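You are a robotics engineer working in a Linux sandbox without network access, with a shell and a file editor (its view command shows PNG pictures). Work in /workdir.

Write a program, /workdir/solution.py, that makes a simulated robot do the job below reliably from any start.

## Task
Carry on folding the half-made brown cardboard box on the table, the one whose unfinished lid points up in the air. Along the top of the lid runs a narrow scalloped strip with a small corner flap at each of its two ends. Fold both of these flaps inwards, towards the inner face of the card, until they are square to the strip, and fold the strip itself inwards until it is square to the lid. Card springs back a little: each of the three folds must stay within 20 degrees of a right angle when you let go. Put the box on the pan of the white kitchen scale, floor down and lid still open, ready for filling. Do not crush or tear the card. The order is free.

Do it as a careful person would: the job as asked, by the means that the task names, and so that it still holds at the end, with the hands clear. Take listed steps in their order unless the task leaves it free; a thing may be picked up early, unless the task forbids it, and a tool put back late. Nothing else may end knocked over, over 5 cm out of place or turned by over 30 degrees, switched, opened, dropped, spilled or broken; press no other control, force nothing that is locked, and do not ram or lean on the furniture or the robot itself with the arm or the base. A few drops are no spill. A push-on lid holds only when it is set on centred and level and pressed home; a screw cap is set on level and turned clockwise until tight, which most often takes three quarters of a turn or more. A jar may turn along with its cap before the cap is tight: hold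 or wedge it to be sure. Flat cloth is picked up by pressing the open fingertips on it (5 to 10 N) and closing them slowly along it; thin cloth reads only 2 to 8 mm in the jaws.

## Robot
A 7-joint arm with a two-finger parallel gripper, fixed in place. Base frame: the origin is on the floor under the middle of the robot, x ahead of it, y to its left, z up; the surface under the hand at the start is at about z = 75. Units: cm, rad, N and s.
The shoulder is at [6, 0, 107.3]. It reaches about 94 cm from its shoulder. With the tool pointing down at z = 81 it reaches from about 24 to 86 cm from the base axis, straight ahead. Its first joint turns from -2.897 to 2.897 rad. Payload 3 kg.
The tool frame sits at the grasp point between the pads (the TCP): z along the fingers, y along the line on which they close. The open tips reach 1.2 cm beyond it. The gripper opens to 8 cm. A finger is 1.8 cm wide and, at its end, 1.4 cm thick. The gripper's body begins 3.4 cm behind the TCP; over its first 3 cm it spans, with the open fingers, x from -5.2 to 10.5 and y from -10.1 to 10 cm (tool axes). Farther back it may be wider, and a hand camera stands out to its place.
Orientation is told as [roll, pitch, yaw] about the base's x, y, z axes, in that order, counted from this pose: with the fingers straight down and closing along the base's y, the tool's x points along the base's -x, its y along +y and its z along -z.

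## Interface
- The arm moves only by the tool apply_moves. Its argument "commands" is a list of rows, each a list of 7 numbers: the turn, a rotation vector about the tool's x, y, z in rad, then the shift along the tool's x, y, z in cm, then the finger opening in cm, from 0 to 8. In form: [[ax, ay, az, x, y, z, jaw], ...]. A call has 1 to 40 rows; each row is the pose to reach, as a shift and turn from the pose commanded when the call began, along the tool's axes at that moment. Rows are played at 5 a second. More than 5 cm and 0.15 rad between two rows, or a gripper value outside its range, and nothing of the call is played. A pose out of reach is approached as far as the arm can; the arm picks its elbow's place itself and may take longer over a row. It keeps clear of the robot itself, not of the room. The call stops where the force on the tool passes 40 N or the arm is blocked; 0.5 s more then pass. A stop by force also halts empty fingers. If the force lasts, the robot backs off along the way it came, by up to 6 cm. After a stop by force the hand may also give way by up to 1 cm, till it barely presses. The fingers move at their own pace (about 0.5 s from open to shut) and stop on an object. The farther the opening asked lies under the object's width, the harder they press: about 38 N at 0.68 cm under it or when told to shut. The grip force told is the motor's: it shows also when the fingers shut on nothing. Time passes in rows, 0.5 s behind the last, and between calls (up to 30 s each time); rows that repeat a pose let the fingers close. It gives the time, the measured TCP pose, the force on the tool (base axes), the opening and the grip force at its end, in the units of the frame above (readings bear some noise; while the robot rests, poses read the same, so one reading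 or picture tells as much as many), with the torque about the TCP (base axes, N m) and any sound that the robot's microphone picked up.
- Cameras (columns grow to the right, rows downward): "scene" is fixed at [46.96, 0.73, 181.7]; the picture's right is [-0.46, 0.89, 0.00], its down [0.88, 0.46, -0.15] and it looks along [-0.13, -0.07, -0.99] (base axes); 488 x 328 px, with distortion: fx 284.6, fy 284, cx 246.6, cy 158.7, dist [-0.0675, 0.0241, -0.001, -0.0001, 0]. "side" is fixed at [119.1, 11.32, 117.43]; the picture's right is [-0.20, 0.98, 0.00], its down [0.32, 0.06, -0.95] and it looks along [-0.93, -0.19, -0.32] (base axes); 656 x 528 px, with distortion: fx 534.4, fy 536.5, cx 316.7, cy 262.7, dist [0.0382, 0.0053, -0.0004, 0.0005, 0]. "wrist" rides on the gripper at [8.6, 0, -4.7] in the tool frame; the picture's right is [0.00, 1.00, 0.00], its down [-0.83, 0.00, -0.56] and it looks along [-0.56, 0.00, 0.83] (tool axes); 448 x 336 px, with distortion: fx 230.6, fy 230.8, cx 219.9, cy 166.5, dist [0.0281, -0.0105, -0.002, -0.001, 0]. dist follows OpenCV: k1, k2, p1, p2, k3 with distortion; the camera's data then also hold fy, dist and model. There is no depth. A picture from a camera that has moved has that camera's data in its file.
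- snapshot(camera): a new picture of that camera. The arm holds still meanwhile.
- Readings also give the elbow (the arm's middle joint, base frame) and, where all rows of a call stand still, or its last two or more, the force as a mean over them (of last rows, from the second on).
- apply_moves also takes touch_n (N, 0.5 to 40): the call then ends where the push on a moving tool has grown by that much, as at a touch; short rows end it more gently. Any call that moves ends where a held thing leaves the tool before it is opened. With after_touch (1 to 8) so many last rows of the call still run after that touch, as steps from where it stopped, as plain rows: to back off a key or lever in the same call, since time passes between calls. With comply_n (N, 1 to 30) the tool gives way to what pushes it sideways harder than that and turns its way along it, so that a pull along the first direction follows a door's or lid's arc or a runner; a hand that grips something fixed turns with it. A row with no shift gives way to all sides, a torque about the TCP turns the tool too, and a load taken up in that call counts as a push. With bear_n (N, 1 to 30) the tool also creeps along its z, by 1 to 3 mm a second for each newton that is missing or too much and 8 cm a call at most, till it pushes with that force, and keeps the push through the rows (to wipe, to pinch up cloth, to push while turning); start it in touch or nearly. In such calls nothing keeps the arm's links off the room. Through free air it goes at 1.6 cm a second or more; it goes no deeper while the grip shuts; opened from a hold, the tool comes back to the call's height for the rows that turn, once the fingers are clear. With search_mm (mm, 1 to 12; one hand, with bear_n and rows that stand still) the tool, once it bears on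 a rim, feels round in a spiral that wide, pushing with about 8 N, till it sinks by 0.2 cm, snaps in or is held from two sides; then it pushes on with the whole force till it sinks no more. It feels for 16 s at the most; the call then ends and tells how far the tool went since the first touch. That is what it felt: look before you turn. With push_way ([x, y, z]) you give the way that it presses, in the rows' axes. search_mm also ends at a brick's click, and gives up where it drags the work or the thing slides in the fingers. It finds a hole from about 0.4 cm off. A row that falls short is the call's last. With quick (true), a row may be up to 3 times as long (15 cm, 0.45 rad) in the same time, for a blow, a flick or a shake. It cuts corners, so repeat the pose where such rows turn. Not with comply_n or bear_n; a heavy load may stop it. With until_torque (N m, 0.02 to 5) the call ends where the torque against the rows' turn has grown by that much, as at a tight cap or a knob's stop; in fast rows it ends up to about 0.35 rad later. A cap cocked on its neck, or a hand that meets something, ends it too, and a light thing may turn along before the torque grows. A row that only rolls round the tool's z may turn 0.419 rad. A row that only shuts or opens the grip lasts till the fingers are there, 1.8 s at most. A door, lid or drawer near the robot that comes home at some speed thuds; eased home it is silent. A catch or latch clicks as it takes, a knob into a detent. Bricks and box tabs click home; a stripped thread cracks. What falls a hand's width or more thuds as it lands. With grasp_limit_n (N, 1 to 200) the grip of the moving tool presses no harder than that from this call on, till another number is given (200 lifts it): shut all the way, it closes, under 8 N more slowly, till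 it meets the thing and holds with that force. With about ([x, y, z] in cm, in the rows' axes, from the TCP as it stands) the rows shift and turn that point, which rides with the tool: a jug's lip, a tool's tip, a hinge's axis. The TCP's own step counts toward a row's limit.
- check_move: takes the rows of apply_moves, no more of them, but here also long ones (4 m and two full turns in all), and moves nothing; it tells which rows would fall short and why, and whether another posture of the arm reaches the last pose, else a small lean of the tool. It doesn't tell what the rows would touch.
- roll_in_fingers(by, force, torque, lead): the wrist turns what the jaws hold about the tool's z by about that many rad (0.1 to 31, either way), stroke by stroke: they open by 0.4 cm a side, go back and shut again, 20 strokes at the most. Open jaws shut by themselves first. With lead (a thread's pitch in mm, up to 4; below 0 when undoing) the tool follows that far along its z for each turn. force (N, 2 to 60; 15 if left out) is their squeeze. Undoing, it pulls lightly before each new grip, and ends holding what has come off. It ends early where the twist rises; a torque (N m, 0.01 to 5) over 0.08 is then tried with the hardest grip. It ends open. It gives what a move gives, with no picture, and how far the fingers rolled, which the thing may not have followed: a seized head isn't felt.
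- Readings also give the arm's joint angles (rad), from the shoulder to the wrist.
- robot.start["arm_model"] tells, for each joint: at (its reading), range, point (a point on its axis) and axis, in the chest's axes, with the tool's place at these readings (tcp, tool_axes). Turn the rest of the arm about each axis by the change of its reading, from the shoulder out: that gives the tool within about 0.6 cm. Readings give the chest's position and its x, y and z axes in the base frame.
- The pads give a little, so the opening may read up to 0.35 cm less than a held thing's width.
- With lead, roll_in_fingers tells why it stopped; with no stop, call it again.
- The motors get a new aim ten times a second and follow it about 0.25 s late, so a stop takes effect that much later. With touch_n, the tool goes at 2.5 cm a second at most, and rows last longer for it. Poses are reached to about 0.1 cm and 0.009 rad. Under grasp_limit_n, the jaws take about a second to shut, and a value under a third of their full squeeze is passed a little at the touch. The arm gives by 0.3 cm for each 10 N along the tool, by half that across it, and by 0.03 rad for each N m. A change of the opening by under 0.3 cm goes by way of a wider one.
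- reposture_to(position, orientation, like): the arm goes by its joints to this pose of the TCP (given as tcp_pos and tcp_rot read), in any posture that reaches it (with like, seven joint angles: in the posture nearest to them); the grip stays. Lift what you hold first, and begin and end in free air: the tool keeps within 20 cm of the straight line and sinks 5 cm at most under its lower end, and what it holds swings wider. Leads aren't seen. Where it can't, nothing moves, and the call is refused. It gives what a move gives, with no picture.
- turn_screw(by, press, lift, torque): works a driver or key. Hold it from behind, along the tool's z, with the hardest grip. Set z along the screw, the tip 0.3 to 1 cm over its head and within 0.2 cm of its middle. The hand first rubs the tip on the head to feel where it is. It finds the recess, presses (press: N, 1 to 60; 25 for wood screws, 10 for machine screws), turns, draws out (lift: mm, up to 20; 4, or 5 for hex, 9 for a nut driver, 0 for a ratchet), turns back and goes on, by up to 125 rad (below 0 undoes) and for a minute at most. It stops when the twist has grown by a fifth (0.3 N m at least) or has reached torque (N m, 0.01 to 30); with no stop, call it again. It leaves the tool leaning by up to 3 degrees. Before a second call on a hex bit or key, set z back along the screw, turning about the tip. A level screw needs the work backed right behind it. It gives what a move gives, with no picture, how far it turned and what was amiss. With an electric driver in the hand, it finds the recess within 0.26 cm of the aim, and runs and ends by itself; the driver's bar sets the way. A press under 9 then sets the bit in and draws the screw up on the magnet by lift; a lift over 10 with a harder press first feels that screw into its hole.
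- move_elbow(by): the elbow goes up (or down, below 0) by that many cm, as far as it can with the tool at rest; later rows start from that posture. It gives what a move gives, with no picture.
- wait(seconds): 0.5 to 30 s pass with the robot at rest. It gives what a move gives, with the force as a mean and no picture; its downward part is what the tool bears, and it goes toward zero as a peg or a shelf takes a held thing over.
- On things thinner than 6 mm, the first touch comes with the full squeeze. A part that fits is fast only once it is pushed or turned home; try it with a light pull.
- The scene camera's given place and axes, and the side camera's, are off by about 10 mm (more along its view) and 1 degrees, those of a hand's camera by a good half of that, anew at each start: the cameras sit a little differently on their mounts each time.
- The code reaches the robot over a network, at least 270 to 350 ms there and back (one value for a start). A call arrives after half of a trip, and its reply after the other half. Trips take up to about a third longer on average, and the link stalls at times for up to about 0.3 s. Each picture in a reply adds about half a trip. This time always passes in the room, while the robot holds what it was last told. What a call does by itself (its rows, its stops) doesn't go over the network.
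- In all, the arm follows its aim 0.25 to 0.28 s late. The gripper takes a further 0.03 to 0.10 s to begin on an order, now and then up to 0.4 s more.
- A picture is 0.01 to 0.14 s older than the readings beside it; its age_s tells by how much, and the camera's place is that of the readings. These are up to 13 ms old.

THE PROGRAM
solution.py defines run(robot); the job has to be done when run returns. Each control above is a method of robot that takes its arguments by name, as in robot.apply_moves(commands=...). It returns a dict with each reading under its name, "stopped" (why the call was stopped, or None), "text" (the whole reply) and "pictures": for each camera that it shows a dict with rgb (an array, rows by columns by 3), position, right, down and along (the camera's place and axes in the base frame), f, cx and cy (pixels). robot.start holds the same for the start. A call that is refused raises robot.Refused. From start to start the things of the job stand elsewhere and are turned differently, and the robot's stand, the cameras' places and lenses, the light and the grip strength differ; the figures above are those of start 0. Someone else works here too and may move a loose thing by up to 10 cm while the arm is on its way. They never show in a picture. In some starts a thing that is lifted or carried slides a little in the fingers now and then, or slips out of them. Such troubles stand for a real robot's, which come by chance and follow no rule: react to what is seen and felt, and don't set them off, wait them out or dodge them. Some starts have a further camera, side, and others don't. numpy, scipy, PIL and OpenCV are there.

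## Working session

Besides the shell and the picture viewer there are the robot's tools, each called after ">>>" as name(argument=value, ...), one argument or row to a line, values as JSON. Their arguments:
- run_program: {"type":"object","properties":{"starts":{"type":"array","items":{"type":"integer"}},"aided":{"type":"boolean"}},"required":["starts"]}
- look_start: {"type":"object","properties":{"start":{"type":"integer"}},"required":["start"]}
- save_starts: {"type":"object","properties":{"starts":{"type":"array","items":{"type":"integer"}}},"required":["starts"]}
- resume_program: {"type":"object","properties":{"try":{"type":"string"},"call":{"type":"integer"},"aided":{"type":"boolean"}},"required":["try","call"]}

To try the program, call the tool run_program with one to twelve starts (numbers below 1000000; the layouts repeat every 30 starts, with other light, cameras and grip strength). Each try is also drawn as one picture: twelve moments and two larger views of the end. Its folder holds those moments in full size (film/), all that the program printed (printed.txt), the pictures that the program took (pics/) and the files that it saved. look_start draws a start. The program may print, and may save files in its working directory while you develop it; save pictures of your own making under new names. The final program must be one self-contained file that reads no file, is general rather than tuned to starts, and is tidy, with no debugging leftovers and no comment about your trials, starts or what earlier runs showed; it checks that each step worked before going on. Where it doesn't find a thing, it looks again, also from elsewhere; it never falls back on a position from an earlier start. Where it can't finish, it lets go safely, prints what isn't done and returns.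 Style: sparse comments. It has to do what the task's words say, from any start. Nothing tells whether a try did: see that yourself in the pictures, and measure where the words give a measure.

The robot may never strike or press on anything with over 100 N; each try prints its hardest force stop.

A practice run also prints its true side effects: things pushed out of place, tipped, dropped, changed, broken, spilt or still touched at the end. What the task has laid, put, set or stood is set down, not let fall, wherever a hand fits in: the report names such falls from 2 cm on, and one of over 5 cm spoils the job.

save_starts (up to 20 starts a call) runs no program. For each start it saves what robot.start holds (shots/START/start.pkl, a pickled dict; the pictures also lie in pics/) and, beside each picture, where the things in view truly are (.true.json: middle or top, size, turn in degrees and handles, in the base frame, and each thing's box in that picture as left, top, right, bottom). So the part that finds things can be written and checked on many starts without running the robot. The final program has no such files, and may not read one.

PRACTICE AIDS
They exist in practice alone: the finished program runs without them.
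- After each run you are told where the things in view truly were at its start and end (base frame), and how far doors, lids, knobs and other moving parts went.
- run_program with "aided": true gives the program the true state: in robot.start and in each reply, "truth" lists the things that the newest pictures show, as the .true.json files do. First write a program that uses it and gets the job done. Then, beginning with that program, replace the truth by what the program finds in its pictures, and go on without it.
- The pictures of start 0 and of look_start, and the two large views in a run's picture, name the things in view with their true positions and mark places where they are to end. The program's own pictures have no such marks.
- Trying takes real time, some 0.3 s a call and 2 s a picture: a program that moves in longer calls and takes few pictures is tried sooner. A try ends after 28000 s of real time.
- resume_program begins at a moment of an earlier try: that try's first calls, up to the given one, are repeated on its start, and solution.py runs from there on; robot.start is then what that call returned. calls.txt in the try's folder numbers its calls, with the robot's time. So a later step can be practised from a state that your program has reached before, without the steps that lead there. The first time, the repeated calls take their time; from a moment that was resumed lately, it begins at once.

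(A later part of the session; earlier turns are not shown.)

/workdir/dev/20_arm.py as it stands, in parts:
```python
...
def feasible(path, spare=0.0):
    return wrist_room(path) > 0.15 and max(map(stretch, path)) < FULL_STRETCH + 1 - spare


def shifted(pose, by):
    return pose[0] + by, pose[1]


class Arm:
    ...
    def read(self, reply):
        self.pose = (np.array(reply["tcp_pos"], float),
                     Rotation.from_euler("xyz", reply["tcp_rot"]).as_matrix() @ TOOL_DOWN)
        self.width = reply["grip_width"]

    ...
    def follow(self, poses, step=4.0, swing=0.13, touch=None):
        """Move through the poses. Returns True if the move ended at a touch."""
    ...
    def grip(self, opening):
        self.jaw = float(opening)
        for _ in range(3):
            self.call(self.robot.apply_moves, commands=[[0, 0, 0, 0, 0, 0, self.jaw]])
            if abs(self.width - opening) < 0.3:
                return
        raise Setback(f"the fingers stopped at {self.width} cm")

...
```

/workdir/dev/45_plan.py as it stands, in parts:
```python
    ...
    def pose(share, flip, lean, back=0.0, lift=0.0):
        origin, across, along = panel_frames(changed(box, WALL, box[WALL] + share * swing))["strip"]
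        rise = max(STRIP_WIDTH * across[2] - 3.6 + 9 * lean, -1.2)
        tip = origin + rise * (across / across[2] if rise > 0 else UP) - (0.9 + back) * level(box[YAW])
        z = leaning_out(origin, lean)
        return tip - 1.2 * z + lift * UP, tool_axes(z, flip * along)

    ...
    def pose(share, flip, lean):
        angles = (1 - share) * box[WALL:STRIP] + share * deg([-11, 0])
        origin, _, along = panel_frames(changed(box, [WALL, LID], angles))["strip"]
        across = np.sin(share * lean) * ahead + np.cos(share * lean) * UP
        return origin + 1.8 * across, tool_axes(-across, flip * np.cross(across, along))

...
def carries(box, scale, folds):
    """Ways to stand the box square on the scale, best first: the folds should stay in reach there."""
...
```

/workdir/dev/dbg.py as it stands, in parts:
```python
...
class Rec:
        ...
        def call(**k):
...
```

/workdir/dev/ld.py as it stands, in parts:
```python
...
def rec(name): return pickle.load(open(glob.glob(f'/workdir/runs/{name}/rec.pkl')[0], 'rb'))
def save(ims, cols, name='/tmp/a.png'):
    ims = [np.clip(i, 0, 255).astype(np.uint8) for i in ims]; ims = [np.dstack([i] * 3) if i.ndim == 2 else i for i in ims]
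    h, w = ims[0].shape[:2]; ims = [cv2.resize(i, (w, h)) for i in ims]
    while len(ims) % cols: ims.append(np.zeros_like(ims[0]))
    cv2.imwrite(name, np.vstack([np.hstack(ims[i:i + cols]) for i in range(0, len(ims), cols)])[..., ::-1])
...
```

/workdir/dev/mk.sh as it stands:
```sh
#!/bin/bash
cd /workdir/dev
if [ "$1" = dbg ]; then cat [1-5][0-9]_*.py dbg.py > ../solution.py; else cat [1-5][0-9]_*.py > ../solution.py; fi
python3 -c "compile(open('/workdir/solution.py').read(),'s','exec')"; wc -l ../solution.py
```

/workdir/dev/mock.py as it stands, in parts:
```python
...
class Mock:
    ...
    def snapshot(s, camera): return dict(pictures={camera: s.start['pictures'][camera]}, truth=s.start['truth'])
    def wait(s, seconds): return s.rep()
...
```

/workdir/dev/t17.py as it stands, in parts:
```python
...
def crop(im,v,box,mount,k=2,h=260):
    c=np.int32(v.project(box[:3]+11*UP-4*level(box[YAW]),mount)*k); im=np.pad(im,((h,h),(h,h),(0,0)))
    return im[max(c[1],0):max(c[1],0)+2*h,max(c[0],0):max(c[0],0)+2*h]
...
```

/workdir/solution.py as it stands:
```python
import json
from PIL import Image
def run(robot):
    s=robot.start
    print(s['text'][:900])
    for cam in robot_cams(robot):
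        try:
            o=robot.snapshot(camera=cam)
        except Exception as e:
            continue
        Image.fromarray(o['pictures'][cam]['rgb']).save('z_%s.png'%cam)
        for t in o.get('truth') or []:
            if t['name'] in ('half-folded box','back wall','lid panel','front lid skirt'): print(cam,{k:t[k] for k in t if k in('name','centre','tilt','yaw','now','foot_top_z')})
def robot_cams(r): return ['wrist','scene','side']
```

>>> resume_program(
  try="070_start54",
  call=89,
  aided=true,
)

```text
start 54: the program ran to its end; ended at 217 s after 3 calls; force stops 0; side effects: half box front is still touched; picture: runs/071_start54/film.png
truly, at the start (base frame, cm): right lid corner flap middle [43.8, 24.3, 95.9], turned to 10.0 degrees (shut 90.0, open 0.0); left lid corner flap middle [35.4, 5.3, 95.9], turned to 10.0 degrees (shut 90.0, open 0.0); front lid skirt middle [39.3, 14.9, 96.0], turned to 30.0 degrees (shut 90.0, open 0.0); half-folded box middle [47.3, 11.4, 75.0], turned -24.0 degrees; kitchen scale pan top [37.7, 62.4, 76.8], turned -45.0 degrees; lid left locking tongue middle [34.6, 5.4, 92.2], turned to -0.0 degrees (shut 11.0, open 0.0); left lid skirt middle [35.4, 5.1, 87.5], turned to -0.0 degrees (shut 90.0, open 0.0)
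truly, at the end (base frame, cm): right lid corner flap middle [45.6, 57.6, 95.2], turned to 89.4 degrees (shut 90.0, open 0.0); left lid corner flap middle [33.9, 46.1, 95.2], turned to 89.9 degrees (shut 90.0, open 0.0); front lid skirt middle [39.7, 51.9, 97.3], turned to 74.8 degrees (shut 90.0, open 0.0); half-folded box middle [39.3, 52.4, 76.9], turned -46.0 degrees; kitchen scale pan top [37.7, 62.4, 76.8], turned -45.0 degrees; front wall middle [44.0, 47.6, 78.6], turned to 90.4 degrees (shut 90.0, open 0.0); front left locking tongue middle [37.2, 43.9, 80.3], turned to 25.0 degrees (shut 25.0, open 0.0); front right locking tongue middle [47.8, 54.3, 80.4], turned to 25.0 degrees (shut 25.0, open 0.0); front left corner flap middle [36.4, 44.1, 79.4], turned to 90.0 degrees (shut 90.0, open 0.0); front right corner flap middle [47.6, 55.1, 79.5], turned to 90.0 degrees (shut 90.0, open 0.0); left wall middle [34.2, 46.1, 80.1], turned to 90.0 degrees (shut 90.0, open 0.0); right wall middle [45.6, 57.3, 80.1], turned to 90.0 degrees (shut 90.0, open 0.0); back right locking tongue middle [43.5, 59.5, 82.1], turned to 0.0 degrees (shut 25.0, open 0.0); back left corner flap middle [32.0, 48.9, 81.4], turned to 93.0 degrees (shut 90.0, open 0.0); back wall middle [35.6, 56.1, 82.0], turned to 83.6 degrees (shut 90.0, open 0.0); back right corner flap middle [43.0, 59.6, 81.4], turned to 92.9 degrees (shut 90.0, open 0.0)
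truly, parts that move: right lid corner flap turns from 90 (shut) to 0 (open) degrees: 10 at the start, 10 to 90.3 on the way, 89.4 at the end; left lid corner flap turns from 90 (shut) to 0 (open) degrees: 10 at the start, 10 to 90.9 on the way, 89.9 at the end; front lid skirt turns from 90 (shut) to 0 (open) degrees: 30 at the start, 29.4 to 91.2 on the way, 74.8 at the end; lid left locking tongue turns from 11 (shut) to 0 (open) degrees: -0 at the start, -0 to -0 on the way, 0 at the end; left lid skirt turns from 90 (shut) to 0 (open) degrees: -0 at the start, -0 to -0 on the way, -0 at the end; lid panel turns from 90 (shut) to 0 (open) degrees: -0 at the start, -0 to 19.8 on the way, 10.9 at the end; lid right locking tongue turns from 11 (shut) to 0 (open) degrees: -0 at the start, -0 to -0 on the way, 0 at the end; front left locking tongue turns from 25 (shut) to 0 (open) degrees: 25 at the start, 25 to 25 on the way, 25 at the end
t: 214.8
tcp_pos: [44.58, 46.87, 82.32]
tcp_rot: [0.232, -0.002, 0.775]
wrist_force: [0.0, -0.6, 1.9]
wrist_torque: [0.0, 0.17, 0.01]
grip_width: 0.01
finger_force: 38.8
joint angles: [0.597, 0.562, 0.255, 2.007, 0.178, 0.583, -0.11]
elbow: [24.13, 14.91, 129.75]
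joints allow a turn about the tool's z of: [2.443, -4.189]
chest position: [0.01, 0.0, 107.3]
chest axes: [[1.0, 0.0, 0.0], [0.0, 1.0, 0.0], [0.0, 0.0, 1.0]]
stopped in row 23: the force on the tool changed by as much as was asked; the commanded pose now lies on the row's line, as far along as the tool got
wrist {'name': 'front lid skirt', 'centre': [39.7, 51.9, 97.4], 'now': 74.8}
wrist {'name': 'half-folded box', 'centre': [39.3, 52.4, 76.9], 'yaw': -46.0, 'tilt': 16, 'foot_top_z': [75.3, 78.6]}
wrist {'name': 'back wall', 'centre': [35.6, 56.1, 82.0], 'now': 83.4}
scene {'name': 'front lid skirt', 'centre': [39.7, 51.9, 97.4], 'now': 74.8}
scene {'name': 'half-folded box', 'centre': [39.3, 52.4, 76.9], 'yaw': -46.0, 'tilt': 16, 'foot_top_z': [75.3, 78.6]}
scene {'name': 'back wall', 'centre': [35.6, 56.1, 82.0], 'now': 83.5}
side {'name': 'front lid skirt', 'centre': [39.7, 51.9, 97.3], 'now': 74.8}
side {'name': 'half-folded box', 'centre': [39.3, 52.4, 76.9], 'yaw': -46.0, 'tilt': 16, 'foot_top_z': [75.3, 78.6]}
side {'name': 'back wall', 'centre': [35.6, 56.1, 82.0], 'now': 83.5}
```

>>> resume_program(
  try="070_start66",
  call=73,
  aided=true,
)

```text
start 66: the program ran to its end; ended at 171 s after 3 calls; force stops 0; side effects: half box front is still touched; picture: runs/072_start66/film.png
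truly, at the start (base frame, cm): right lid corner flap middle [42.5, 60.6, 95.9], turned to 10.0 degrees (shut 90.0, open 0.0); left lid corner flap middle [49.1, 41.0, 95.9], turned to 10.0 degrees (shut 90.0, open 0.0); front lid skirt middle [45.5, 50.7, 96.0], turned to 30.0 degrees (shut 90.0, open 0.0); half-folded box middle [53.8, 53.5, 75.0], turned 19.0 degrees; kitchen scale pan top [25.0, 74.7, 76.8], turned 0.0 degrees; lid left locking tongue middle [48.5, 40.5, 92.2], turned to -0.0 degrees (shut 11.0, open 0.0); left lid skirt middle [49.3, 40.9, 87.5], turned to -0.0 degrees (shut 90.0, open 0.0); lid panel middle [45.8, 50.8, 88.0], turned to -0.0 degrees (shut 90.0, open 0.0); lid right locking tongue middle [41.7, 60.6, 92.2], turned to -0.0 degrees (shut 11.0, open 0.0); right lid skirt middle [42.6, 60.8, 87.5], turned to -0.0 degrees (shut 90.0, open 0.0); back left corner flap middle [52.5, 44.9, 78.8], turned to 93.0 degrees (shut 90.0, open 0.0); back wall middle [47.5, 51.4, 78.5], turned to 79.5 degrees (shut 90.0, open 0.0); left wall middle [56.4, 45.9, 78.3], turned to 90.0 degrees (shut 90.0, open 0.0); front left locking tongue middle [59.5, 47.6, 79.6], turned to 25.0 degrees (shut 25.0, open 0.0); front left corner flap middle [59.2, 47.1, 78.5], turned to 90.0 degrees (shut 90.0, open 0.0); back right locking tongue middle [47.9, 60.0, 79.4], turned to -0.0 degrees (shut 25.0, open 0.0)
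truly, at the end (base frame, cm): right lid corner flap middle [46.4, 47.1, 95.9], turned to 89.8 degrees (shut 90.0, open 0.0); left lid corner flap middle [62.5, 50.4, 95.9], turned to 89.8 degrees (shut 90.0, open 0.0); front lid skirt middle [54.7, 47.8, 97.8], turned to 70.1 degrees (shut 90.0, open 0.0); half-folded box middle [53.6, 53.1, 76.4], turned 102.0 degrees; kitchen scale pan top [25.0, 74.7, 76.8], turned 0.0 degrees; front wall middle [52.3, 59.6, 78.4], turned to 89.8 degrees (shut 90.0, open 0.0); front left locking tongue middle [60.0, 58.9, 80.0], turned to 24.9 degrees (shut 25.0, open 0.0); front right locking tongue middle [45.4, 55.9, 80.0], turned to 24.9 degrees (shut 25.0, open 0.0); front left corner flap middle [60.5, 58.4, 79.1], turned to 90.0 degrees (shut 90.0, open 0.0); front right corner flap middle [45.2, 55.2, 79.1], turned to 90.0 degrees (shut 90.0, open 0.0); left wall middle [61.3, 55.4, 79.6], turned to 90.0 degrees (shut 90.0, open 0.0); right wall middle [45.6, 52.2, 79.6], turned to 90.0 degrees (shut 90.0, open 0.0); back left locking tongue middle [61.9, 52.3, 81.4], turned to -0.0 degrees (shut 25.0, open 0.0); back right locking tongue middle [46.2, 49.1, 81.4], turned to -0.0 degrees (shut 25.0, open 0.0); back left corner flap middle [61.8, 51.4, 81.1], turned to 93.0 degrees (shut 90.0, open 0.0); back right corner flap middle [46.7, 48.3, 81.1], turned to 93.0 degrees (shut 90.0, open 0.0)
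truly, parts that move: right lid corner flap turns from 90 (shut) to 0 (open) degrees: 10 at the start, 10 to 90.3 on the way, 89.8 at the end; left lid corner flap turns from 90 (shut) to 0 (open) degrees: 10 at the start, 9.9 to 90.5 on the way, 89.8 at the end; front lid skirt turns from 90 (shut) to 0 (open) degrees: 30 at the start, 28.3 to 80.5 on the way, 70.1 at the end; lid left locking tongue turns from 11 (shut) to 0 (open) degrees: -0 at the start, -0 to -0 on the way, -0 at the end; left lid skirt turns from 90 (shut) to 0 (open) degrees: -0 at the start, -0 to -0 on the way, -0 at the end; lid panel turns from 90 (shut) to 0 (open) degrees: -0 at the start, -0 to 5.6 on the way, 2.5 at the end; lid right locking tongue turns from 11 (shut) to 0 (open) degrees: -0 at the start, -0 to -0 on the way, -0 at the end; right lid skirt turns from 90 (shut) to 0 (open) degrees: -0 at the start, -0 to -0 on the way, -0 at the end
t: 169.2
tcp_pos: [52.1, 60.46, 82.37]
tcp_rot: [0.227, 0.0, -2.939]
wrist_force: [0.1, -0.6, -0.6]
wrist_torque: [-0.01, 0.0, 0.01]
grip_width: 0.0
finger_force: 40.8
joint angles: [0.857, 1.162, 0.213, 0.846, -0.372, 1.319, -2.262]
elbow: [25.69, 25.46, 112.5]
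joints allow a turn about the tool's z of: [4.538, -1.396]
chest position: [-0.01, -0.0, 107.31]
chest axes: [[1.0, 0.0, 0.0], [0.0, 1.0, 0.0], [0.0, 0.0, 1.0]]
stopped in row 2: the force on the tool changed by as much as was asked; the commanded pose now lies on the row's line, as far along as the tool got
wrist {'name': 'front lid skirt', 'centre': [54.7, 47.8, 97.9], 'now': 70.1}
wrist {'name': 'half-folded box', 'centre': [53.6, 53.1, 76.4], 'yaw': 102.0, 'tilt': 13, 'foot_top_z': [75.0, 77.8]}
wrist {'name': 'back wall', 'centre': [54.8, 47.2, 81.2], 'now': 75.4}
scene {'name': 'front lid skirt', 'centre': [54.7, 47.8, 97.8], 'now': 70.1}
scene {'name': 'half-folded box', 'centre': [53.6, 53.1, 76.4], 'yaw': 102.0, 'tilt': 13, 'foot_top_z': [75.0, 77.7]}
scene {'name': 'back wall', 'centre': [54.8, 47.2, 81.2], 'now': 75.4}
side {'name': 'front lid skirt', 'centre': [54.7, 47.8, 97.8], 'now': 70.1}
side {'name': 'half-folded box', 'centre': [53.6, 53.1, 76.4], 'yaw': 102.0, 'tilt': 13, 'foot_top_z': [75.0, 77.7]}
```

```bash
cd /workdir/runs && ls 072_start66 071_start54 && python3 -c "
from PIL import Image
import glob
ims=[Image.open(f).convert('RGB') for f in ['072_start66/z_side.png','072_start66/z_scene.png','071_start54/z_side.png','071_start54/z_scene.png']]
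W=Image.new('RGB',(1320,1060))
for i,im in enumerate(ims):
    im=im.resize((660,int(660*im.height/im.width))); W.paste(im,(660*(i%2),530*(i//2)))
W.save('/tmp/a.png')"
```

```text
071_start54:
calls.txt
film
film.png
pics
printed.txt
solution.py
z_scene.png
z_side.png
z_wrist.png

072_start66:
calls.txt
film
film.png
pics
printed.txt
solution.py
z_scene.png
z_side.png
z_wrist.png
```

View /tmp/a.png

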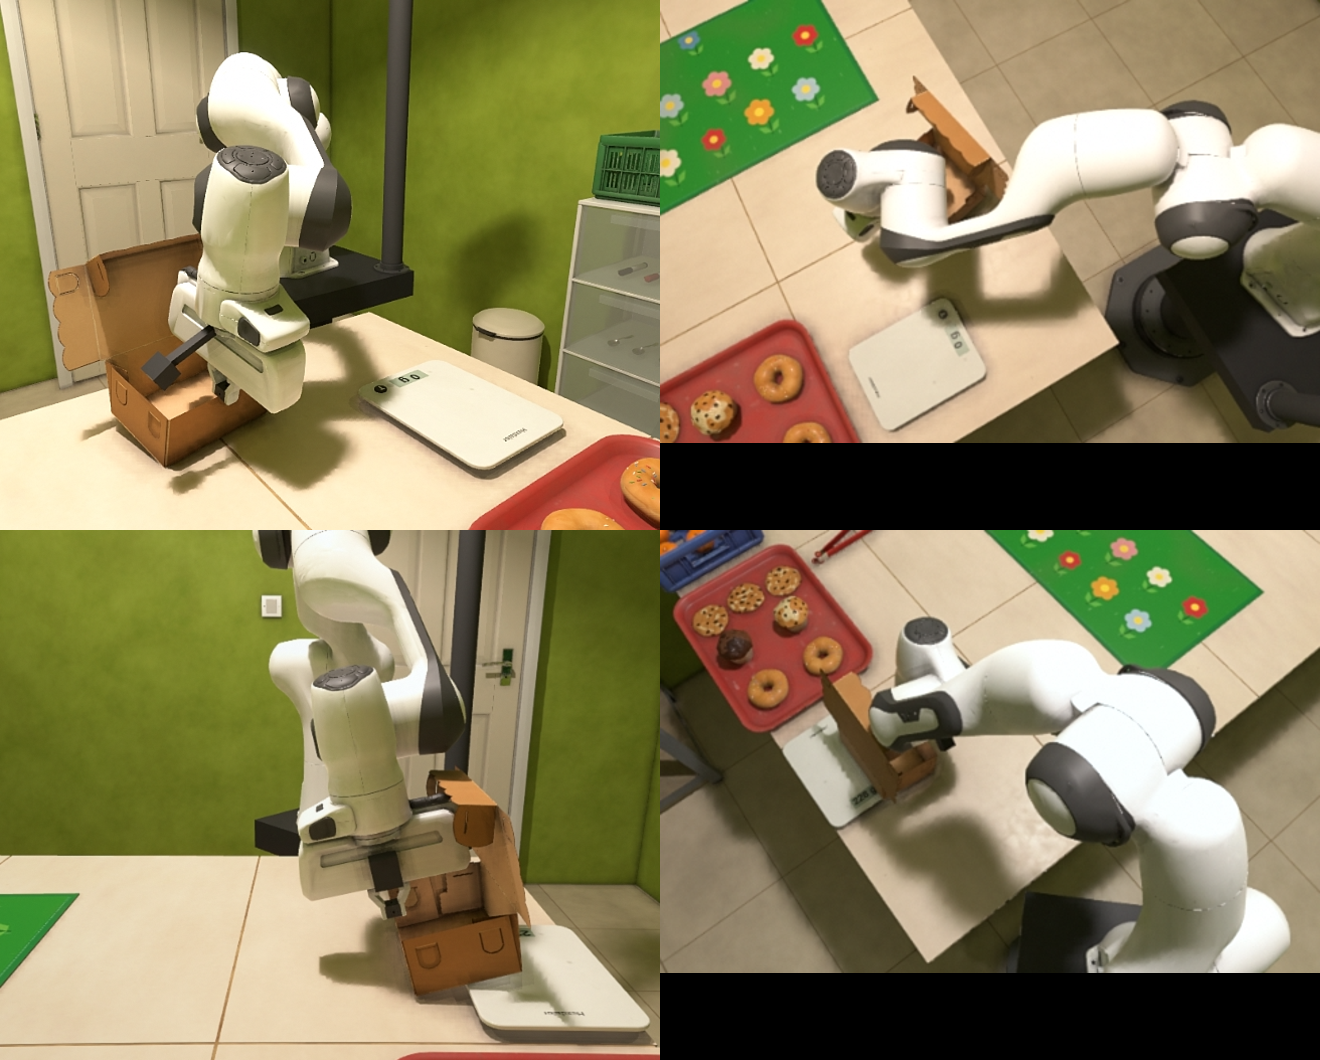

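```bash
cd /workdir/dev && cat mkexp.py exp.py expS.py ld.py; cat ../runs/070_start66/printed.txt | head -3
```

```text
exec(open('ld.py').read())
e=rec(sys.argv[1])['log'][-1]
open('exp.py','w').write(f'''
_survey_plain = Job.survey
def _s(self):
    if self.box is None:
        self.robot.snapshot(camera='wrist')
        self.mount, self.mount_information = np.array({e['mount'].tolist()}), np.array({e['MI'].tolist()})
        self.box = changed(self.robot.box(), [WALL, LID], deg([-12, 12]))
    _survey_plain(self)
Job.survey = _s
''')

_survey_plain = Job.survey
def _s(self):
    if self.box is None:
        self.robot.snapshot(camera='wrist')
        self.mount, self.mount_information = np.array([0.38298731673819963, -0.08464034944903151, -0.37829717625961584, -0.009786426361125812, 0.004066670726083743, 0.001641812756035341]), np.array([[1403.6011644606785, 116.52053492916997, 31.692971512003073, -2620.821027172295, 42659.516985368806, 4869.632896821473], [116.52053492917034, 1035.4396501903736, 209.7979928235995, -31727.486776198657, 3235.1516648371594, -337.41002882290815], [31.692971512003375, 209.79799282359886, 171.1196507951827, -8168.659438910021, 1031.5707514840944, 69.08641593054821], [-2620.8210271723055, -31727.486776198617, -8168.659438910032, 1082481.2182165293, -75093.70196392469, 10321.648360362315], [42659.516985368784, 3235.1516648371708, 1031.5707514840885, -75093.70196392517, 1348142.2603897115, 178370.96788761372], [4869.6328968214675, -337.41002882291167, 69.08641593054514, 10321.64836036243, 178370.9678876139, 44782.985728874875]])
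        self.box = changed(self.robot.box(), [WALL, LID], deg([-12, 12]))
    _survey_plain(self)
Job.survey = _s

_bear = Job.bear; _slips = [0]
def _b(self, poses):
    if _slips[0] < NSLIP:
        _slips[0] += 1; r = self.robot; arm = self.arm
        _bear(self, poses[:1])
        arm.call(r.apply_moves, commands=[[0,0,0,0,0,0,.47]])
        arm.grip(0); print('  slipped', arm.width)
        raise Setback('emulated slip')
    _bear(self, poses)
Job.bear = _b
import pickle, json, glob, sys, os, numpy as np, cv2
np.set_printoptions(precision=2, suppress=True, linewidth=200)
for f in sorted(glob.glob('/workdir/dev/[1-5][0-9]_*.py')): exec(compile(open(f).read(), f, 'exec'))
def shot(n):
    d = pickle.load(open(f'/workdir/shots/{n}/start.pkl', 'rb')); T = {}
    for f in glob.glob(f'/workdir/shots/{n}/pics/*.true.json'):
        for t in json.load(open(f))['things']: T[t['name']] = t
    b = T['half-folded box']; v = np.array(T['right lid corner flap']['handles'][0]) - T['left lid corner flap']['handles'][0]
    yaw = deg(b['yaw']); yaw += np.clip(wrap(bearing(v) - np.pi / 2 - yaw), -.008, .008)
    return d, T, half_made(*b['centre'][:2], yaw)
def rec(name): return pickle.load(open(glob.glob(f'/workdir/runs/{name}/rec.pkl')[0], 'rb'))
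def save(ims, cols, name='/tmp/a.png'):
    ims = [np.clip(i, 0, 255).astype(np.uint8) for i in ims]; ims = [np.dstack([i] * 3) if i.ndim == 2 else i for i in ims]
    h, w = ims[0].shape[:2]; ims = [cv2.resize(i, (w, h)) for i in ims]
    while len(ims) % cols: ims.append(np.zeros_like(ims[0]))
    cv2.imwrite(name, np.vstack([np.hstack(ims[i:i + cols]) for i in range(0, len(ims), cols)])[..., ::-1])
M0 = np.zeros(6)
S 6 -9 -2 29 10 10  m 0.83
S 21 -5 3 29 10 12  m 0.85
S 39 -4 2 28 10 90  m 0.88
```

```bash
cd /workdir/dev && cat > mkstep.py <<'E'
exec(open('ld.py').read())
log=rec(sys.argv[1])['log']; e=[x for x in log if x['n']<=int(sys.argv[2])][-1]
open('expstep.py','w').write(f'''
from PIL import Image
def run(robot):
    box, scale = np.array({e['est'].tolist()}), np.array({e['est_scale'].tolist()})
    arm = Arm(robot); arm.jaw = 0.0
    folds = {{STRIP}}
    cs = [c for c in carries(box, scale, folds) if feasible(c.path) and np.linalg.norm(arm.row(c.entry[-1])[:3]) < .1]
    c = cs[0]; print(len(c.lift), c.flip)
    def show(tag):
        o = robot.snapshot(camera='side'); T = {{t['name']: t for t in o['truth']}}
        Image.fromarray(o['pictures']['side']['rgb']).save('z_%s.png' % tag)
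        b = T['half-folded box']; g = lambda n: T.get(n, {{}}).get('now')
        print(tag, round(arm.pose[0][2], 1), b['foot_top_z'], b.get('tilt'), g('back wall'), g('lid panel'), g('front lid skirt'), o.get('wrist_force'), arm.width)
    show('0')
    P = c.lift + c.across[:1]
    k = len(c.lift) - 7
    for i, part in enumerate([P[:k // 2], P[k // 2:k], P[k:k + 3], P[k + 3:-1], P[-1:]] + [c.across[j:j+2] for j in range(1, 15, 2)]):
        arm.follow(part, step=0.5 if i < 5 else 2, swing=.13 if i < 5 else .05); show('%02d' % (i + 1))
''')
E
python3 mkstep.py 070_start66 69 && ./mk.sh && cat expstep.py >> ../solution.py
```

```text
1148 ../solution.py
```

>>> resume_program(
  try="070_start66",
  call=71,
  aided=true,
)

```text
start 66: the program ran to its end; ended at 194 s after 25 calls; force stops 0; side effects: scale was pushed out of place; half box front is still touched; picture: runs/073_start66/film.png
truly, at the start (base frame, cm): right lid corner flap middle [42.5, 60.6, 95.9], turned to 10.0 degrees (shut 90.0, open 0.0); left lid corner flap middle [49.1, 41.0, 95.9], turned to 10.0 degrees (shut 90.0, open 0.0); front lid skirt middle [45.5, 50.7, 96.0], turned to 30.0 degrees (shut 90.0, open 0.0); half-folded box middle [53.8, 53.5, 75.0], turned 19.0 degrees; kitchen scale pan top [25.0, 74.7, 76.8], turned 0.0 degrees; lid left locking tongue middle [48.5, 40.5, 92.2], turned to -0.0 degrees (shut 11.0, open 0.0); left lid skirt middle [49.3, 40.9, 87.5], turned to -0.0 degrees (shut 90.0, open 0.0); lid panel middle [45.8, 50.8, 88.0], turned to -0.0 degrees (shut 90.0, open 0.0); lid right locking tongue middle [41.7, 60.6, 92.2], turned to -0.0 degrees (shut 11.0, open 0.0); right lid skirt middle [42.6, 60.8, 87.5], turned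 to -0.0 degrees (shut 90.0, open 0.0); back left corner flap middle [52.5, 44.9, 78.8], turned to 93.0 degrees (shut 90.0, open 0.0); back wall middle [47.5, 51.4, 78.5], turned to 79.5 degrees (shut 90.0, open 0.0); left wall middle [56.4, 45.9, 78.3], turned to 90.0 degrees (shut 90.0, open 0.0); front left locking tongue middle [59.5, 47.6, 79.6], turned to 25.0 degrees (shut 25.0, open 0.0); front left corner flap middle [59.2, 47.1, 78.5], turned to 90.0 degrees (shut 90.0, open 0.0); back right locking tongue middle [47.9, 60.0, 79.4], turned to -0.0 degrees (shut 25.0, open 0.0)
truly, at the end (base frame, cm): right lid corner flap middle [24.9, 66.5, 95.7], turned to 89.7 degrees (shut 90.0, open 0.0); left lid corner flap middle [24.9, 82.9, 95.7], turned to 89.4 degrees (shut 90.0, open 0.0); front lid skirt middle [25.3, 74.7, 97.8], turned to 68.6 degrees (shut 90.0, open 0.0); half-folded box middle [25.1, 74.7, 77.1], turned -180.0 degrees; kitchen scale pan top [10.4, 78.7, 76.5], turned 0.0 degrees; front wall middle [18.4, 74.7, 79.1], turned to 89.9 degrees (shut 90.0, open 0.0); front right locking tongue middle [20.7, 67.2, 80.7], turned to 25.0 degrees (shut 25.0, open 0.0); front left locking tongue middle [20.6, 82.1, 80.7], turned to 25.0 degrees (shut 25.0, open 0.0); kitchen scale tare button middle [15.9, 68.3, 77.0], slid to -0.0 (shut 0.0, open 0.2); front right corner flap middle [21.3, 66.8, 79.8], turned to 89.9 degrees (shut 90.0, open 0.0); front left corner flap middle [21.3, 82.5, 79.8], turned to 89.9 degrees (shut 90.0, open 0.0); kitchen scale middle [10.5, 76.9, 75.6], turned 0.0 degrees; right wall middle [24.3, 66.7, 80.3], turned to 90.0 degrees (shut 90.0, open 0.0); left wall middle [24.3, 82.7, 80.3], turned to 90.0 degrees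 (shut 90.0, open 0.0); back right locking tongue middle [27.5, 66.7, 82.2], turned to 0.0 degrees (shut 25.0, open 0.0); back left locking tongue middle [27.5, 82.7, 82.2], turned to -0.0 degrees (shut 25.0, open 0.0)
truly, parts that move: right lid corner flap turns from 90 (shut) to 0 (open) degrees: 10 at the start, 10 to 90.3 on the way, 89.7 at the end; left lid corner flap turns from 90 (shut) to 0 (open) degrees: 10 at the start, 9.9 to 90.5 on the way, 89.4 at the end; front lid skirt turns from 90 (shut) to 0 (open) degrees: 30 at the start, 28.3 to 80.5 on the way, 68.6 at the end; lid left locking tongue turns from 11 (shut) to 0 (open) degrees: -0 at the start, -0 to -0 on the way, -0 at the end; left lid skirt turns from 90 (shut) to 0 (open) degrees: -0 at the start, -0.1 to -0 on the way, -0.1 at the end; lid panel turns from 90 (shut) to 0 (open) degrees: -0 at the start, -1.9 to 5.6 on the way, -1.8 at the end; lid right locking tongue turns from 11 (shut) to 0 (open) degrees: -0 at the start, -0 to -0 on the way, -0 at the end; right lid skirt turns from 90 (shut) to 0 (open) degrees: -0 at the start, -0.1 to -0 on the way, -0.1 at the end
30 -1
0 79.3 [75.0, 75.2] 0 71.5 None 76.3 None 0.06
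01 79.6 [75.2, 75.4] 0 70.9 -1.4 76.0 None 0.06
02 79.7 [75.3, 75.5] 0 70.3 -1.8 75.6 None 0.06
03 79.5 [75.3, 76.6] 6 72.1 -1.8 75.5 None 0.06
04 79.4 [75.2, 77.9] 12 77.9 -1.8 75.3 None 0.06
05 82.3 [75.8, 78.7] 13 76.1 -1.9 67.8 None 0.02
06 82.3 [75.8, 78.5] 13 76.2 None 67.9 None 0.02
07 82.4 [75.8, 78.5] 12 76.3 None 68.0 None 0.02
08 82.2 [75.7, 78.5] 13 None None 68.2 None 0.02
09 82.4 [75.9, 79.1] 15 None None 68.3 None 0.02
10 82.4 [75.9, 79.1] 15 83.9 None 68.4 None 0.03
11 82.2 [75.7, 78.7] 13 85.6 None 68.5 None 0.02
12 82.2 [75.7, 78.5] 13 86.2 None 68.6 None 0.02
```

```bash
cd /workdir/runs && python3 -c "
from PIL import Image
ims=[Image.open('073_start66/z_%s.png'%f).convert('RGB').crop((0,60,440,500)) for f in ['0','01','02','04','05','08']]
W=Image.new('RGB',(1320,880))
for i,im in enumerate(ims): W.paste(im,(440*(i%3),440*(i//3)))
W.save('/tmp/a.png')"; ls -d *start36* *start6 2>/dev/null | tail -5
```

```text
010_start6
011_start6
012_start6
060_start36
067_start36
```

View /tmp/a.png

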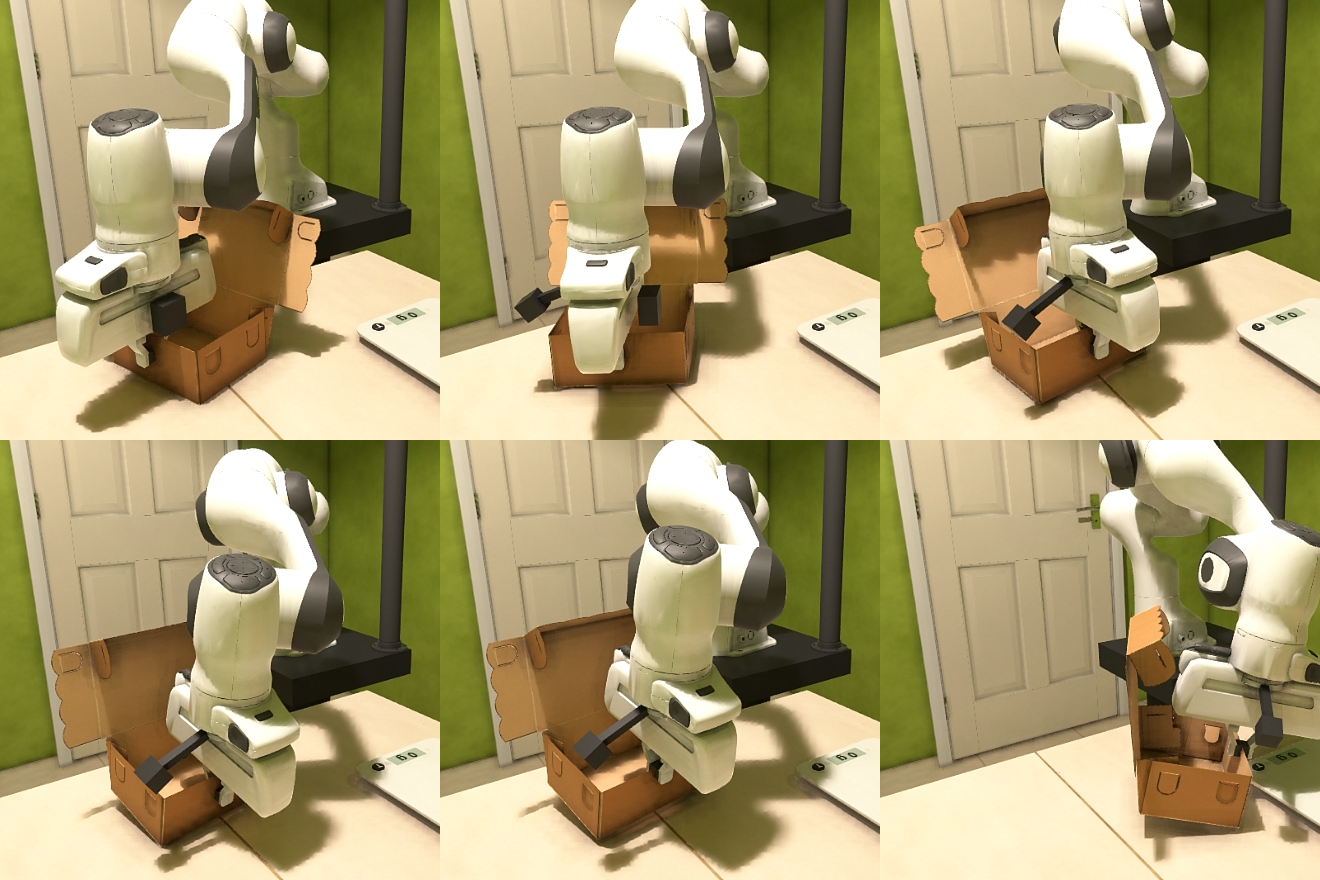

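```bash
cd /workdir/runs && cat 067_start36/printed.txt; grep -n "GRIP_HEIGHT, " 067_start36/solution.py; for d in 066* 067* 068* 069*; do echo $d; grep -h "GRIP_HEIGHT, " $d/solution.py | head -1; grep -v "^S " $d/printed.txt | head -12 | cut -c1-150; done
```

```text
S 6 -10 -1 29 10 9 err 0.1 1 m 0.82
S 21 -4 2 30 10 11 err 0.2 1 m 0.88
S 27 -4 3 30 11 12 err 0.2 2 m 0.88
S 45 -11 1 29 90 10 err 0.2 0 m 0.84
S 60 -5 4 28 89 12 err 0.2 2 m 0.88
  scale 66 0.1
  hover 77 True (13, [78.2, 81.0]) 0.06 33.1
  down 81 82.81 flip -1 None
S 89 -11 2 45 89 11 err 0.1 1 m 0.81
S 104 -12 5 47 90 10 err 0.1 1 m 0.78
S 122 -13 5 40 88 89 err 0.1 2 m 0.79
S 137 -15 9 47 88 88 err 0.1 2 m 0.81
S 152 -15 9 47 88 88 err 0.1 2 m 0.82
S 166 -11 17 83 89 89 err 0.1 2 m 0.80
  scale 172 0.4
  hover 183 True (13, [77.9, 80.8]) 0.07 34.1
  down 187 83.12 flip -1 None
S 195 -6 11 72 89 89 err 0.1 1 m 0.88
S 209 -11 18 83 90 89 err 0.1 1 m 0.86
Done: the three folds are square and the box stands on the scale.
689:GRIP_HEIGHT, HAND_HALF = HEIGHT - 1, 10.1
066_start31
pinch 0.4 14 2.7 top [-6.5 19.1] strip 83.2 tilt 0 [75.0, 75.1] [6.  0.1 5.4] 197.6 0.07 32.4
up top [ 0.1 19.7] strip 78.4 tilt 14 [77.6, 80.8] [7.2 0.1 3.8] 202.7 0.07 31.7
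slack top [ 0.  20.4] strip 62.9 tilt 20 [75.0, 79.1] [ 7.3 -0.   5.9] 204.7 0.51 0.7
shut top [ 0.  20.4] strip 63.1 tilt 20 [75.0, 79.2] [ 7.4 -0.   5.9] 206.4 0.02 23.0
  # moved 12 apply_moves t 208.3 [50.5  8.9 77.1 47.7 54.8 76.8] -> [50.5  6.8 77.  47.7 54.8 76.8] tcp [50.62, 1.52, 83.0]
open top [-1.2 20.7] strip 67.7 tilt 19 [75.0, 79.0] [ 5.3 -0.2  6. ] 208.3 5.95 0.0
pinch 0.4 14 2.7 top [-6.7 19.2] strip 69.8 tilt 0 [75.0, 75.2] [ 6.1 -0.5  6.2] 213.5 0.05 31.8
up top [ 0.1 19.8] strip 70.2 tilt 14 [77.8, 81.0] [ 7.4 -0.4  4.5] 218.6 0.05 31.4
slack top [-11.   18.6] strip 75.1 tilt 0 [75.0, 75.1] [ 2.5 -0.7  8.9] 220.7 0.54 0.1
shut top [-11.   18.6] strip 75.1 tilt 0 [75.0, 75.1] [ 2.5 -0.7  8.9] 222.3 0.0 23.6
open top [-11.3  18.6] strip 75.5 tilt 0 [75.0, 75.1] [ 1.7 -0.7  8.9] 224.2 6.0 0.2
  # moved 30 apply_moves t 229.7 [51.4  0.2 75.  47.7 54.8 76.8] -> [51.9  1.3 78.3 47.7 54.8 76.8] tcp [51.54, -5.8, 80.52]
067_start31
GRIP_HEIGHT, HAND_HALF = HEIGHT - 1, 10.1
  scale 77 0.3
  hover 89 True (13, [78.4, 81.3]) 0.06 25.6
  down 93 82.77 flip -1 None
Done: the three folds are square and the box stands on the scale.
067_start36
GRIP_HEIGHT, HAND_HALF = HEIGHT - 1, 10.1
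  scale 66 0.1
  hover 77 True (13, [78.2, 81.0]) 0.06 33.1
  down 81 82.81 flip -1 None
  scale 172 0.4
  hover 183 True (13, [77.9, 80.8]) 0.07 34.1
  down 187 83.12 flip -1 None
Done: the three folds are square and the box stands on the scale.
068_start38
GRIP_HEIGHT, HAND_HALF = HEIGHT - 1, 10.1
  scale 78 0.2
  # stopped 88 t 210.0 stopped in row 32: the held thing left the tool; the commanded pose is now the measured one w 0.0
  down 90 84.13 flip -1 None
Looking again, as a move was stopped (stopped in row 32: the held thing left the tool; the commanded pose is now the measured one).
  scale 133 0.2
  hover 146 True (13, [78.1, 80.9]) 0.06 33.3
  down 150 82.93 flip -1 None
Done: the three folds are square and the box stands on the scale.
068_start40
GRIP_HEIGHT, HAND_HALF = HEIGHT - 1, 10.1
  # check would fall short: row 1, 2, 3, 4, 5, 6, 7, 8 (row 1: the arm would meet the robot's body; short by 1.9 cm and 0.0 rad; another posture of th
  scale 74 0.2
  hover 85 True (13, [78.1, 80.8]) 0.05 29.3
  down 89 82.94 flip -1 None
Done: the three folds are square and the box stands on the scale.
068_start44
GRIP_HEIGHT, HAND_HALF = HEIGHT - 1, 10.1
  scale 77 0.2
  hover 88 True (13, [78.2, 80.9]) 0.08 40.8
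  down 92 82.97 flip -1 None
Done: the three folds are square and the box stands on the scale.
068_start57
GRIP_HEIGHT, HAND_HALF = HEIGHT - 1, 10.1
  scale 78 0.1
  hover 89 True (13, [78.3, 81.1]) 0.1 28.0
  down 93 82.7 flip 1 None
Done: the three folds are square and the box stands on the scale.
069_start38
GRIP_HEIGHT, HAND_HALF = HEIGHT - 2.6, 10.1
  scale 14 0.2
  # moved 28 apply_moves t 236.5 [30.2 57.  76.8 15.  66.8 76.8] -> [30.8 54.4 76.1 15.  66.8 76.8] tcp [31.7, 50.06, 82.79]
  down 28 82.79 flip -1 None
Looking again, as the box met something on its way.
  scale 56 0.2
  hover 67 True (13, [78.1, 80.9]) 0.04 32.3
  down 71 81.29 flip -1 None
Done: the three folds are square and the box stands on the scale.
```

```bash
cd /workdir/dev && cat > t25.py <<'E'
exec(open('ld.py').read())
from PIL import Image
ims=[np.array(Image.open(f'/workdir/runs/{d}/z_wrist.png').convert('RGB')) for d in ('071_start54','072_start66')]
for r in ('070_start66','070_start39','070_start41','069_start38'):
    e=[x for x in rec(r)['log'] if x['tag'].startswith('scale_is_under')][-1]; ims.append(e['pic']['rgb'])
save(ims,3)
E
python3 t25.py
```

```text
(no output)
```

View /tmp/a.png

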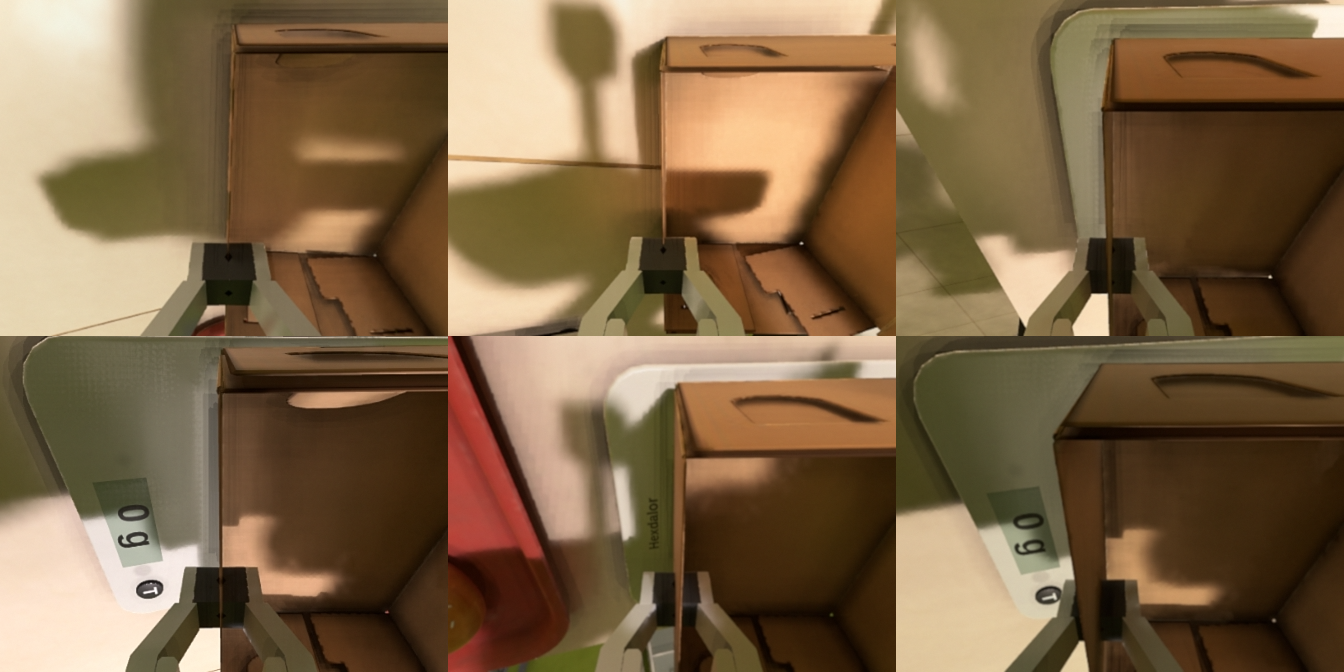

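```bash
cd /workdir/dev && tail -28 ../runs/073_start66/calls.txt | head -30 && python3 - <<'E'
s=open('expstep.py').read()
a=s.index("    cs = [c"); 
s=s[:a]+'''    cs = [c for c in carries(box, scale, folds) if feasible(c.path) and c.flip == -1 and len(c.lift) == 30]
    c = cs[0]
    k = int(np.argmin([np.linalg.norm(p[0] - arm.pose[0]) for p in c.across])); print('at', k, np.linalg.norm(c.across[k][0] - arm.pose[0]))
    for j in range(k + 1, 13):
        for rep in range(4):
            t = arm.follow([c.across[j]], step=2, swing=.05, touch=1.0)
            o = robot.wait(seconds=.5); T = {t_['name']: t_ for t_ in robot.snapshot(camera='side')['truth']}
            print(j, t, o['wrist_force'], arm.width, T['half-folded box']['foot_top_z'], T['kitchen scale pan']['top'])
            if not t: break
'''
open('expstep2.py','w').write(s)
E
./mk.sh && cat expstep2.py >> ../solution.py
```

```text
69 154.3 s snapshot
70 158.0 s apply_moves
71 159.6 s apply_moves
72 160.4 s snapshot
73 163.8 s apply_moves
74 164.2 s snapshot
75 167.8 s apply_moves
76 168.1 s snapshot
77 169.9 s apply_moves
78 170.2 s snapshot
79 172.3 s apply_moves
80 172.6 s snapshot
81 175.2 s apply_moves
82 175.6 s snapshot
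83 178.1 s apply_moves
84 178.4 s snapshot
85 180.9 s apply_moves
86 181.2 s snapshot
87 183.6 s apply_moves
88 183.9 s snapshot
89 186.3 s apply_moves
90 186.6 s snapshot
91 189.0 s apply_moves
92 189.4 s snapshot
93 191.3 s apply_moves
94 191.7 s snapshot
95 193.8 s apply_moves
96 194.1 s snapshot
1148 ../solution.py
```

>>> resume_program(
  try="073_start66",
  call=86,
  aided=true,
)

```text
start 66: the program ran to its end; ended at 211 s after 24 calls; force stops 0; side effects: half box front is still touched; picture: runs/074_start66/film.png
truly, at the start (base frame, cm): right lid corner flap middle [42.5, 60.6, 95.9], turned to 10.0 degrees (shut 90.0, open 0.0); left lid corner flap middle [49.1, 41.0, 95.9], turned to 10.0 degrees (shut 90.0, open 0.0); front lid skirt middle [45.5, 50.7, 96.0], turned to 30.0 degrees (shut 90.0, open 0.0); half-folded box middle [53.8, 53.5, 75.0], turned 19.0 degrees; kitchen scale pan top [25.0, 74.7, 76.8], turned 0.0 degrees; lid left locking tongue middle [48.5, 40.5, 92.2], turned to -0.0 degrees (shut 11.0, open 0.0); left lid skirt middle [49.3, 40.9, 87.5], turned to -0.0 degrees (shut 90.0, open 0.0); lid panel middle [45.8, 50.8, 88.0], turned to -0.0 degrees (shut 90.0, open 0.0); lid right locking tongue middle [41.7, 60.6, 92.2], turned to -0.0 degrees (shut 11.0, open 0.0); right lid skirt middle [42.6, 60.8, 87.5], turned to -0.0 degrees (shut 90.0, open 0.0); back left corner flap middle [52.5, 44.9, 78.8], turned to 93.0 degrees (shut 90.0, open 0.0); back wall middle [47.5, 51.4, 78.5], turned to 79.5 degrees (shut 90.0, open 0.0); left wall middle [56.4, 45.9, 78.3], turned to 90.0 degrees (shut 90.0, open 0.0); front left locking tongue middle [59.5, 47.6, 79.6], turned to 25.0 degrees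 (shut 25.0, open 0.0); front left corner flap middle [59.2, 47.1, 78.5], turned to 90.0 degrees (shut 90.0, open 0.0); back right locking tongue middle [47.9, 60.0, 79.4], turned to -0.0 degrees (shut 25.0, open 0.0)
truly, at the end (base frame, cm): right lid corner flap middle [27.9, 63.2, 97.6], turned to 89.7 degrees (shut 90.0, open 0.0); left lid corner flap middle [27.9, 79.7, 97.7], turned to 89.3 degrees (shut 90.0, open 0.0); front lid skirt middle [28.0, 71.4, 99.8], turned to 73.2 degrees (shut 90.0, open 0.0); half-folded box middle [28.7, 71.5, 79.6], turned 180.0 degrees; kitchen scale pan top [25.0, 74.7, 76.8], turned 0.0 degrees; front wall middle [22.1, 71.5, 81.6], turned to 89.9 degrees (shut 90.0, open 0.0); kitchen scale middle [25.0, 72.9, 75.9], turned 0.0 degrees; front left locking tongue middle [24.3, 79.0, 83.3], turned to 25.0 degrees (shut 25.0, open 0.0); front right locking tongue middle [24.3, 64.1, 83.2], turned to 25.0 degrees (shut 25.0, open 0.0); front left corner flap middle [25.0, 79.4, 82.4], turned to 89.9 degrees (shut 90.0, open 0.0); front right corner flap middle [24.9, 63.7, 82.3], turned to 89.9 degrees (shut 90.0, open 0.0); left wall middle [28.0, 79.5, 82.8], turned to 90.0 degrees (shut 90.0, open 0.0); right wall middle [28.0, 63.5, 82.8], turned to 90.0 degrees (shut 90.0, open 0.0); back wall middle [33.9, 71.5, 84.4], turned to 88.9 degrees (shut 90.0, open 0.0); back left corner flap middle [31.3, 79.2, 83.7], turned to 93.0 degrees (shut 90.0, open 0.0); back right corner flap middle [31.2, 63.8, 83.6], turned to 93.0 degrees (shut 90.0, open 0.0)
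truly, parts that move: right lid corner flap turns from 90 (shut) to 0 (open) degrees: 10 at the start, 10 to 89.9 on the way, 89.7 at the end; left lid corner flap turns from 90 (shut) to 0 (open) degrees: 10 at the start, 10 to 90.2 on the way, 89.3 at the end; front lid skirt turns from 90 (shut) to 0 (open) degrees: 30 at the start, 30 to 76.4 on the way, 73.2 at the end; lid left locking tongue turns from 11 (shut) to 0 (open) degrees: -0 at the start, -0 to -0 on the way, -0 at the end; left lid skirt turns from 90 (shut) to 0 (open) degrees: -0 at the start, -0.1 to -0 on the way, -0.1 at the end; lid panel turns from 90 (shut) to 0 (open) degrees: -0 at the start, -1.8 to 0.6 on the way, 0.6 at the end; lid right locking tongue turns from 11 (shut) to 0 (open) degrees: -0 at the start, -0 to -0 on the way, -0 at the end; right lid skirt turns from 90 (shut) to 0 (open) degrees: -0 at the start, -0 to -0 on the way, -0 at the end
at 4 0.056692710037089096
5 False [-0.4, 0.3, -0.3] 0.04 [78.2, 81.0] [25.0, 74.7, 76.8]
6 False [-0.8, 0.2, 0.2] 0.04 [78.1, 80.8] [25.0, 74.7, 76.8]
7 False [0.5, -0.6, 0.5] 0.04 [78.2, 81.0] [25.0, 74.7, 76.8]
8 False [0.0, 1.2, -0.6] 0.04 [78.1, 80.9] [25.0, 74.7, 76.8]
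9 False [0.8, 0.5, -0.9] 0.04 [78.1, 81.0] [25.0, 74.7, 76.8]
10 False [0.3, 0.9, -1.1] 0.04 [78.1, 80.9] [25.0, 74.7, 76.8]
11 False [-0.2, 0.4, -1.7] 0.04 [78.1, 80.9] [25.0, 74.7, 76.8]
12 False [0.4, 0.4, -0.2] 0.04 [78.2, 81.0] [25.0, 74.7, 76.8]
```

```bash
cd /workdir/dev && python3 - <<'E'
s=open('expstep2.py').read()
a=s.index("    for j in range(k + 1")
s=s[:a]+'''    print('before', arm.width)
    arm.call(robot.apply_moves, commands=[[0,0,0,0,0,0,.47]]); arm.grip(0); print('after', arm.width)
    arm.follow([shifted(arm.pose, .5 * UP)])
    path = [shifted(p, .5 * UP) for p in c.across]
    for touch in (1.0, 1.0, 1.5, 1.5, 2.0, 2.5, 3, 4):
        k = int(np.argmin([np.linalg.norm(p[0] - arm.pose[0]) for p in path]))
        if k >= 12: break
        t = arm.follow(path[k + 1:13], step=2, swing=.05, touch=touch)
        o = robot.wait(seconds=.5); T = {t_['name']: t_ for t_ in robot.snapshot(camera='side')['truth']}
        print(touch, k, t, arm.pose[0], o['wrist_force'], arm.width, T['half-folded box']['foot_top_z'], T['kitchen scale pan']['top'])
'''
open('expstep3.py','w').write(s)
E
./mk.sh && cat expstep3.py >> ../solution.py
```

```text
1148 ../solution.py
```

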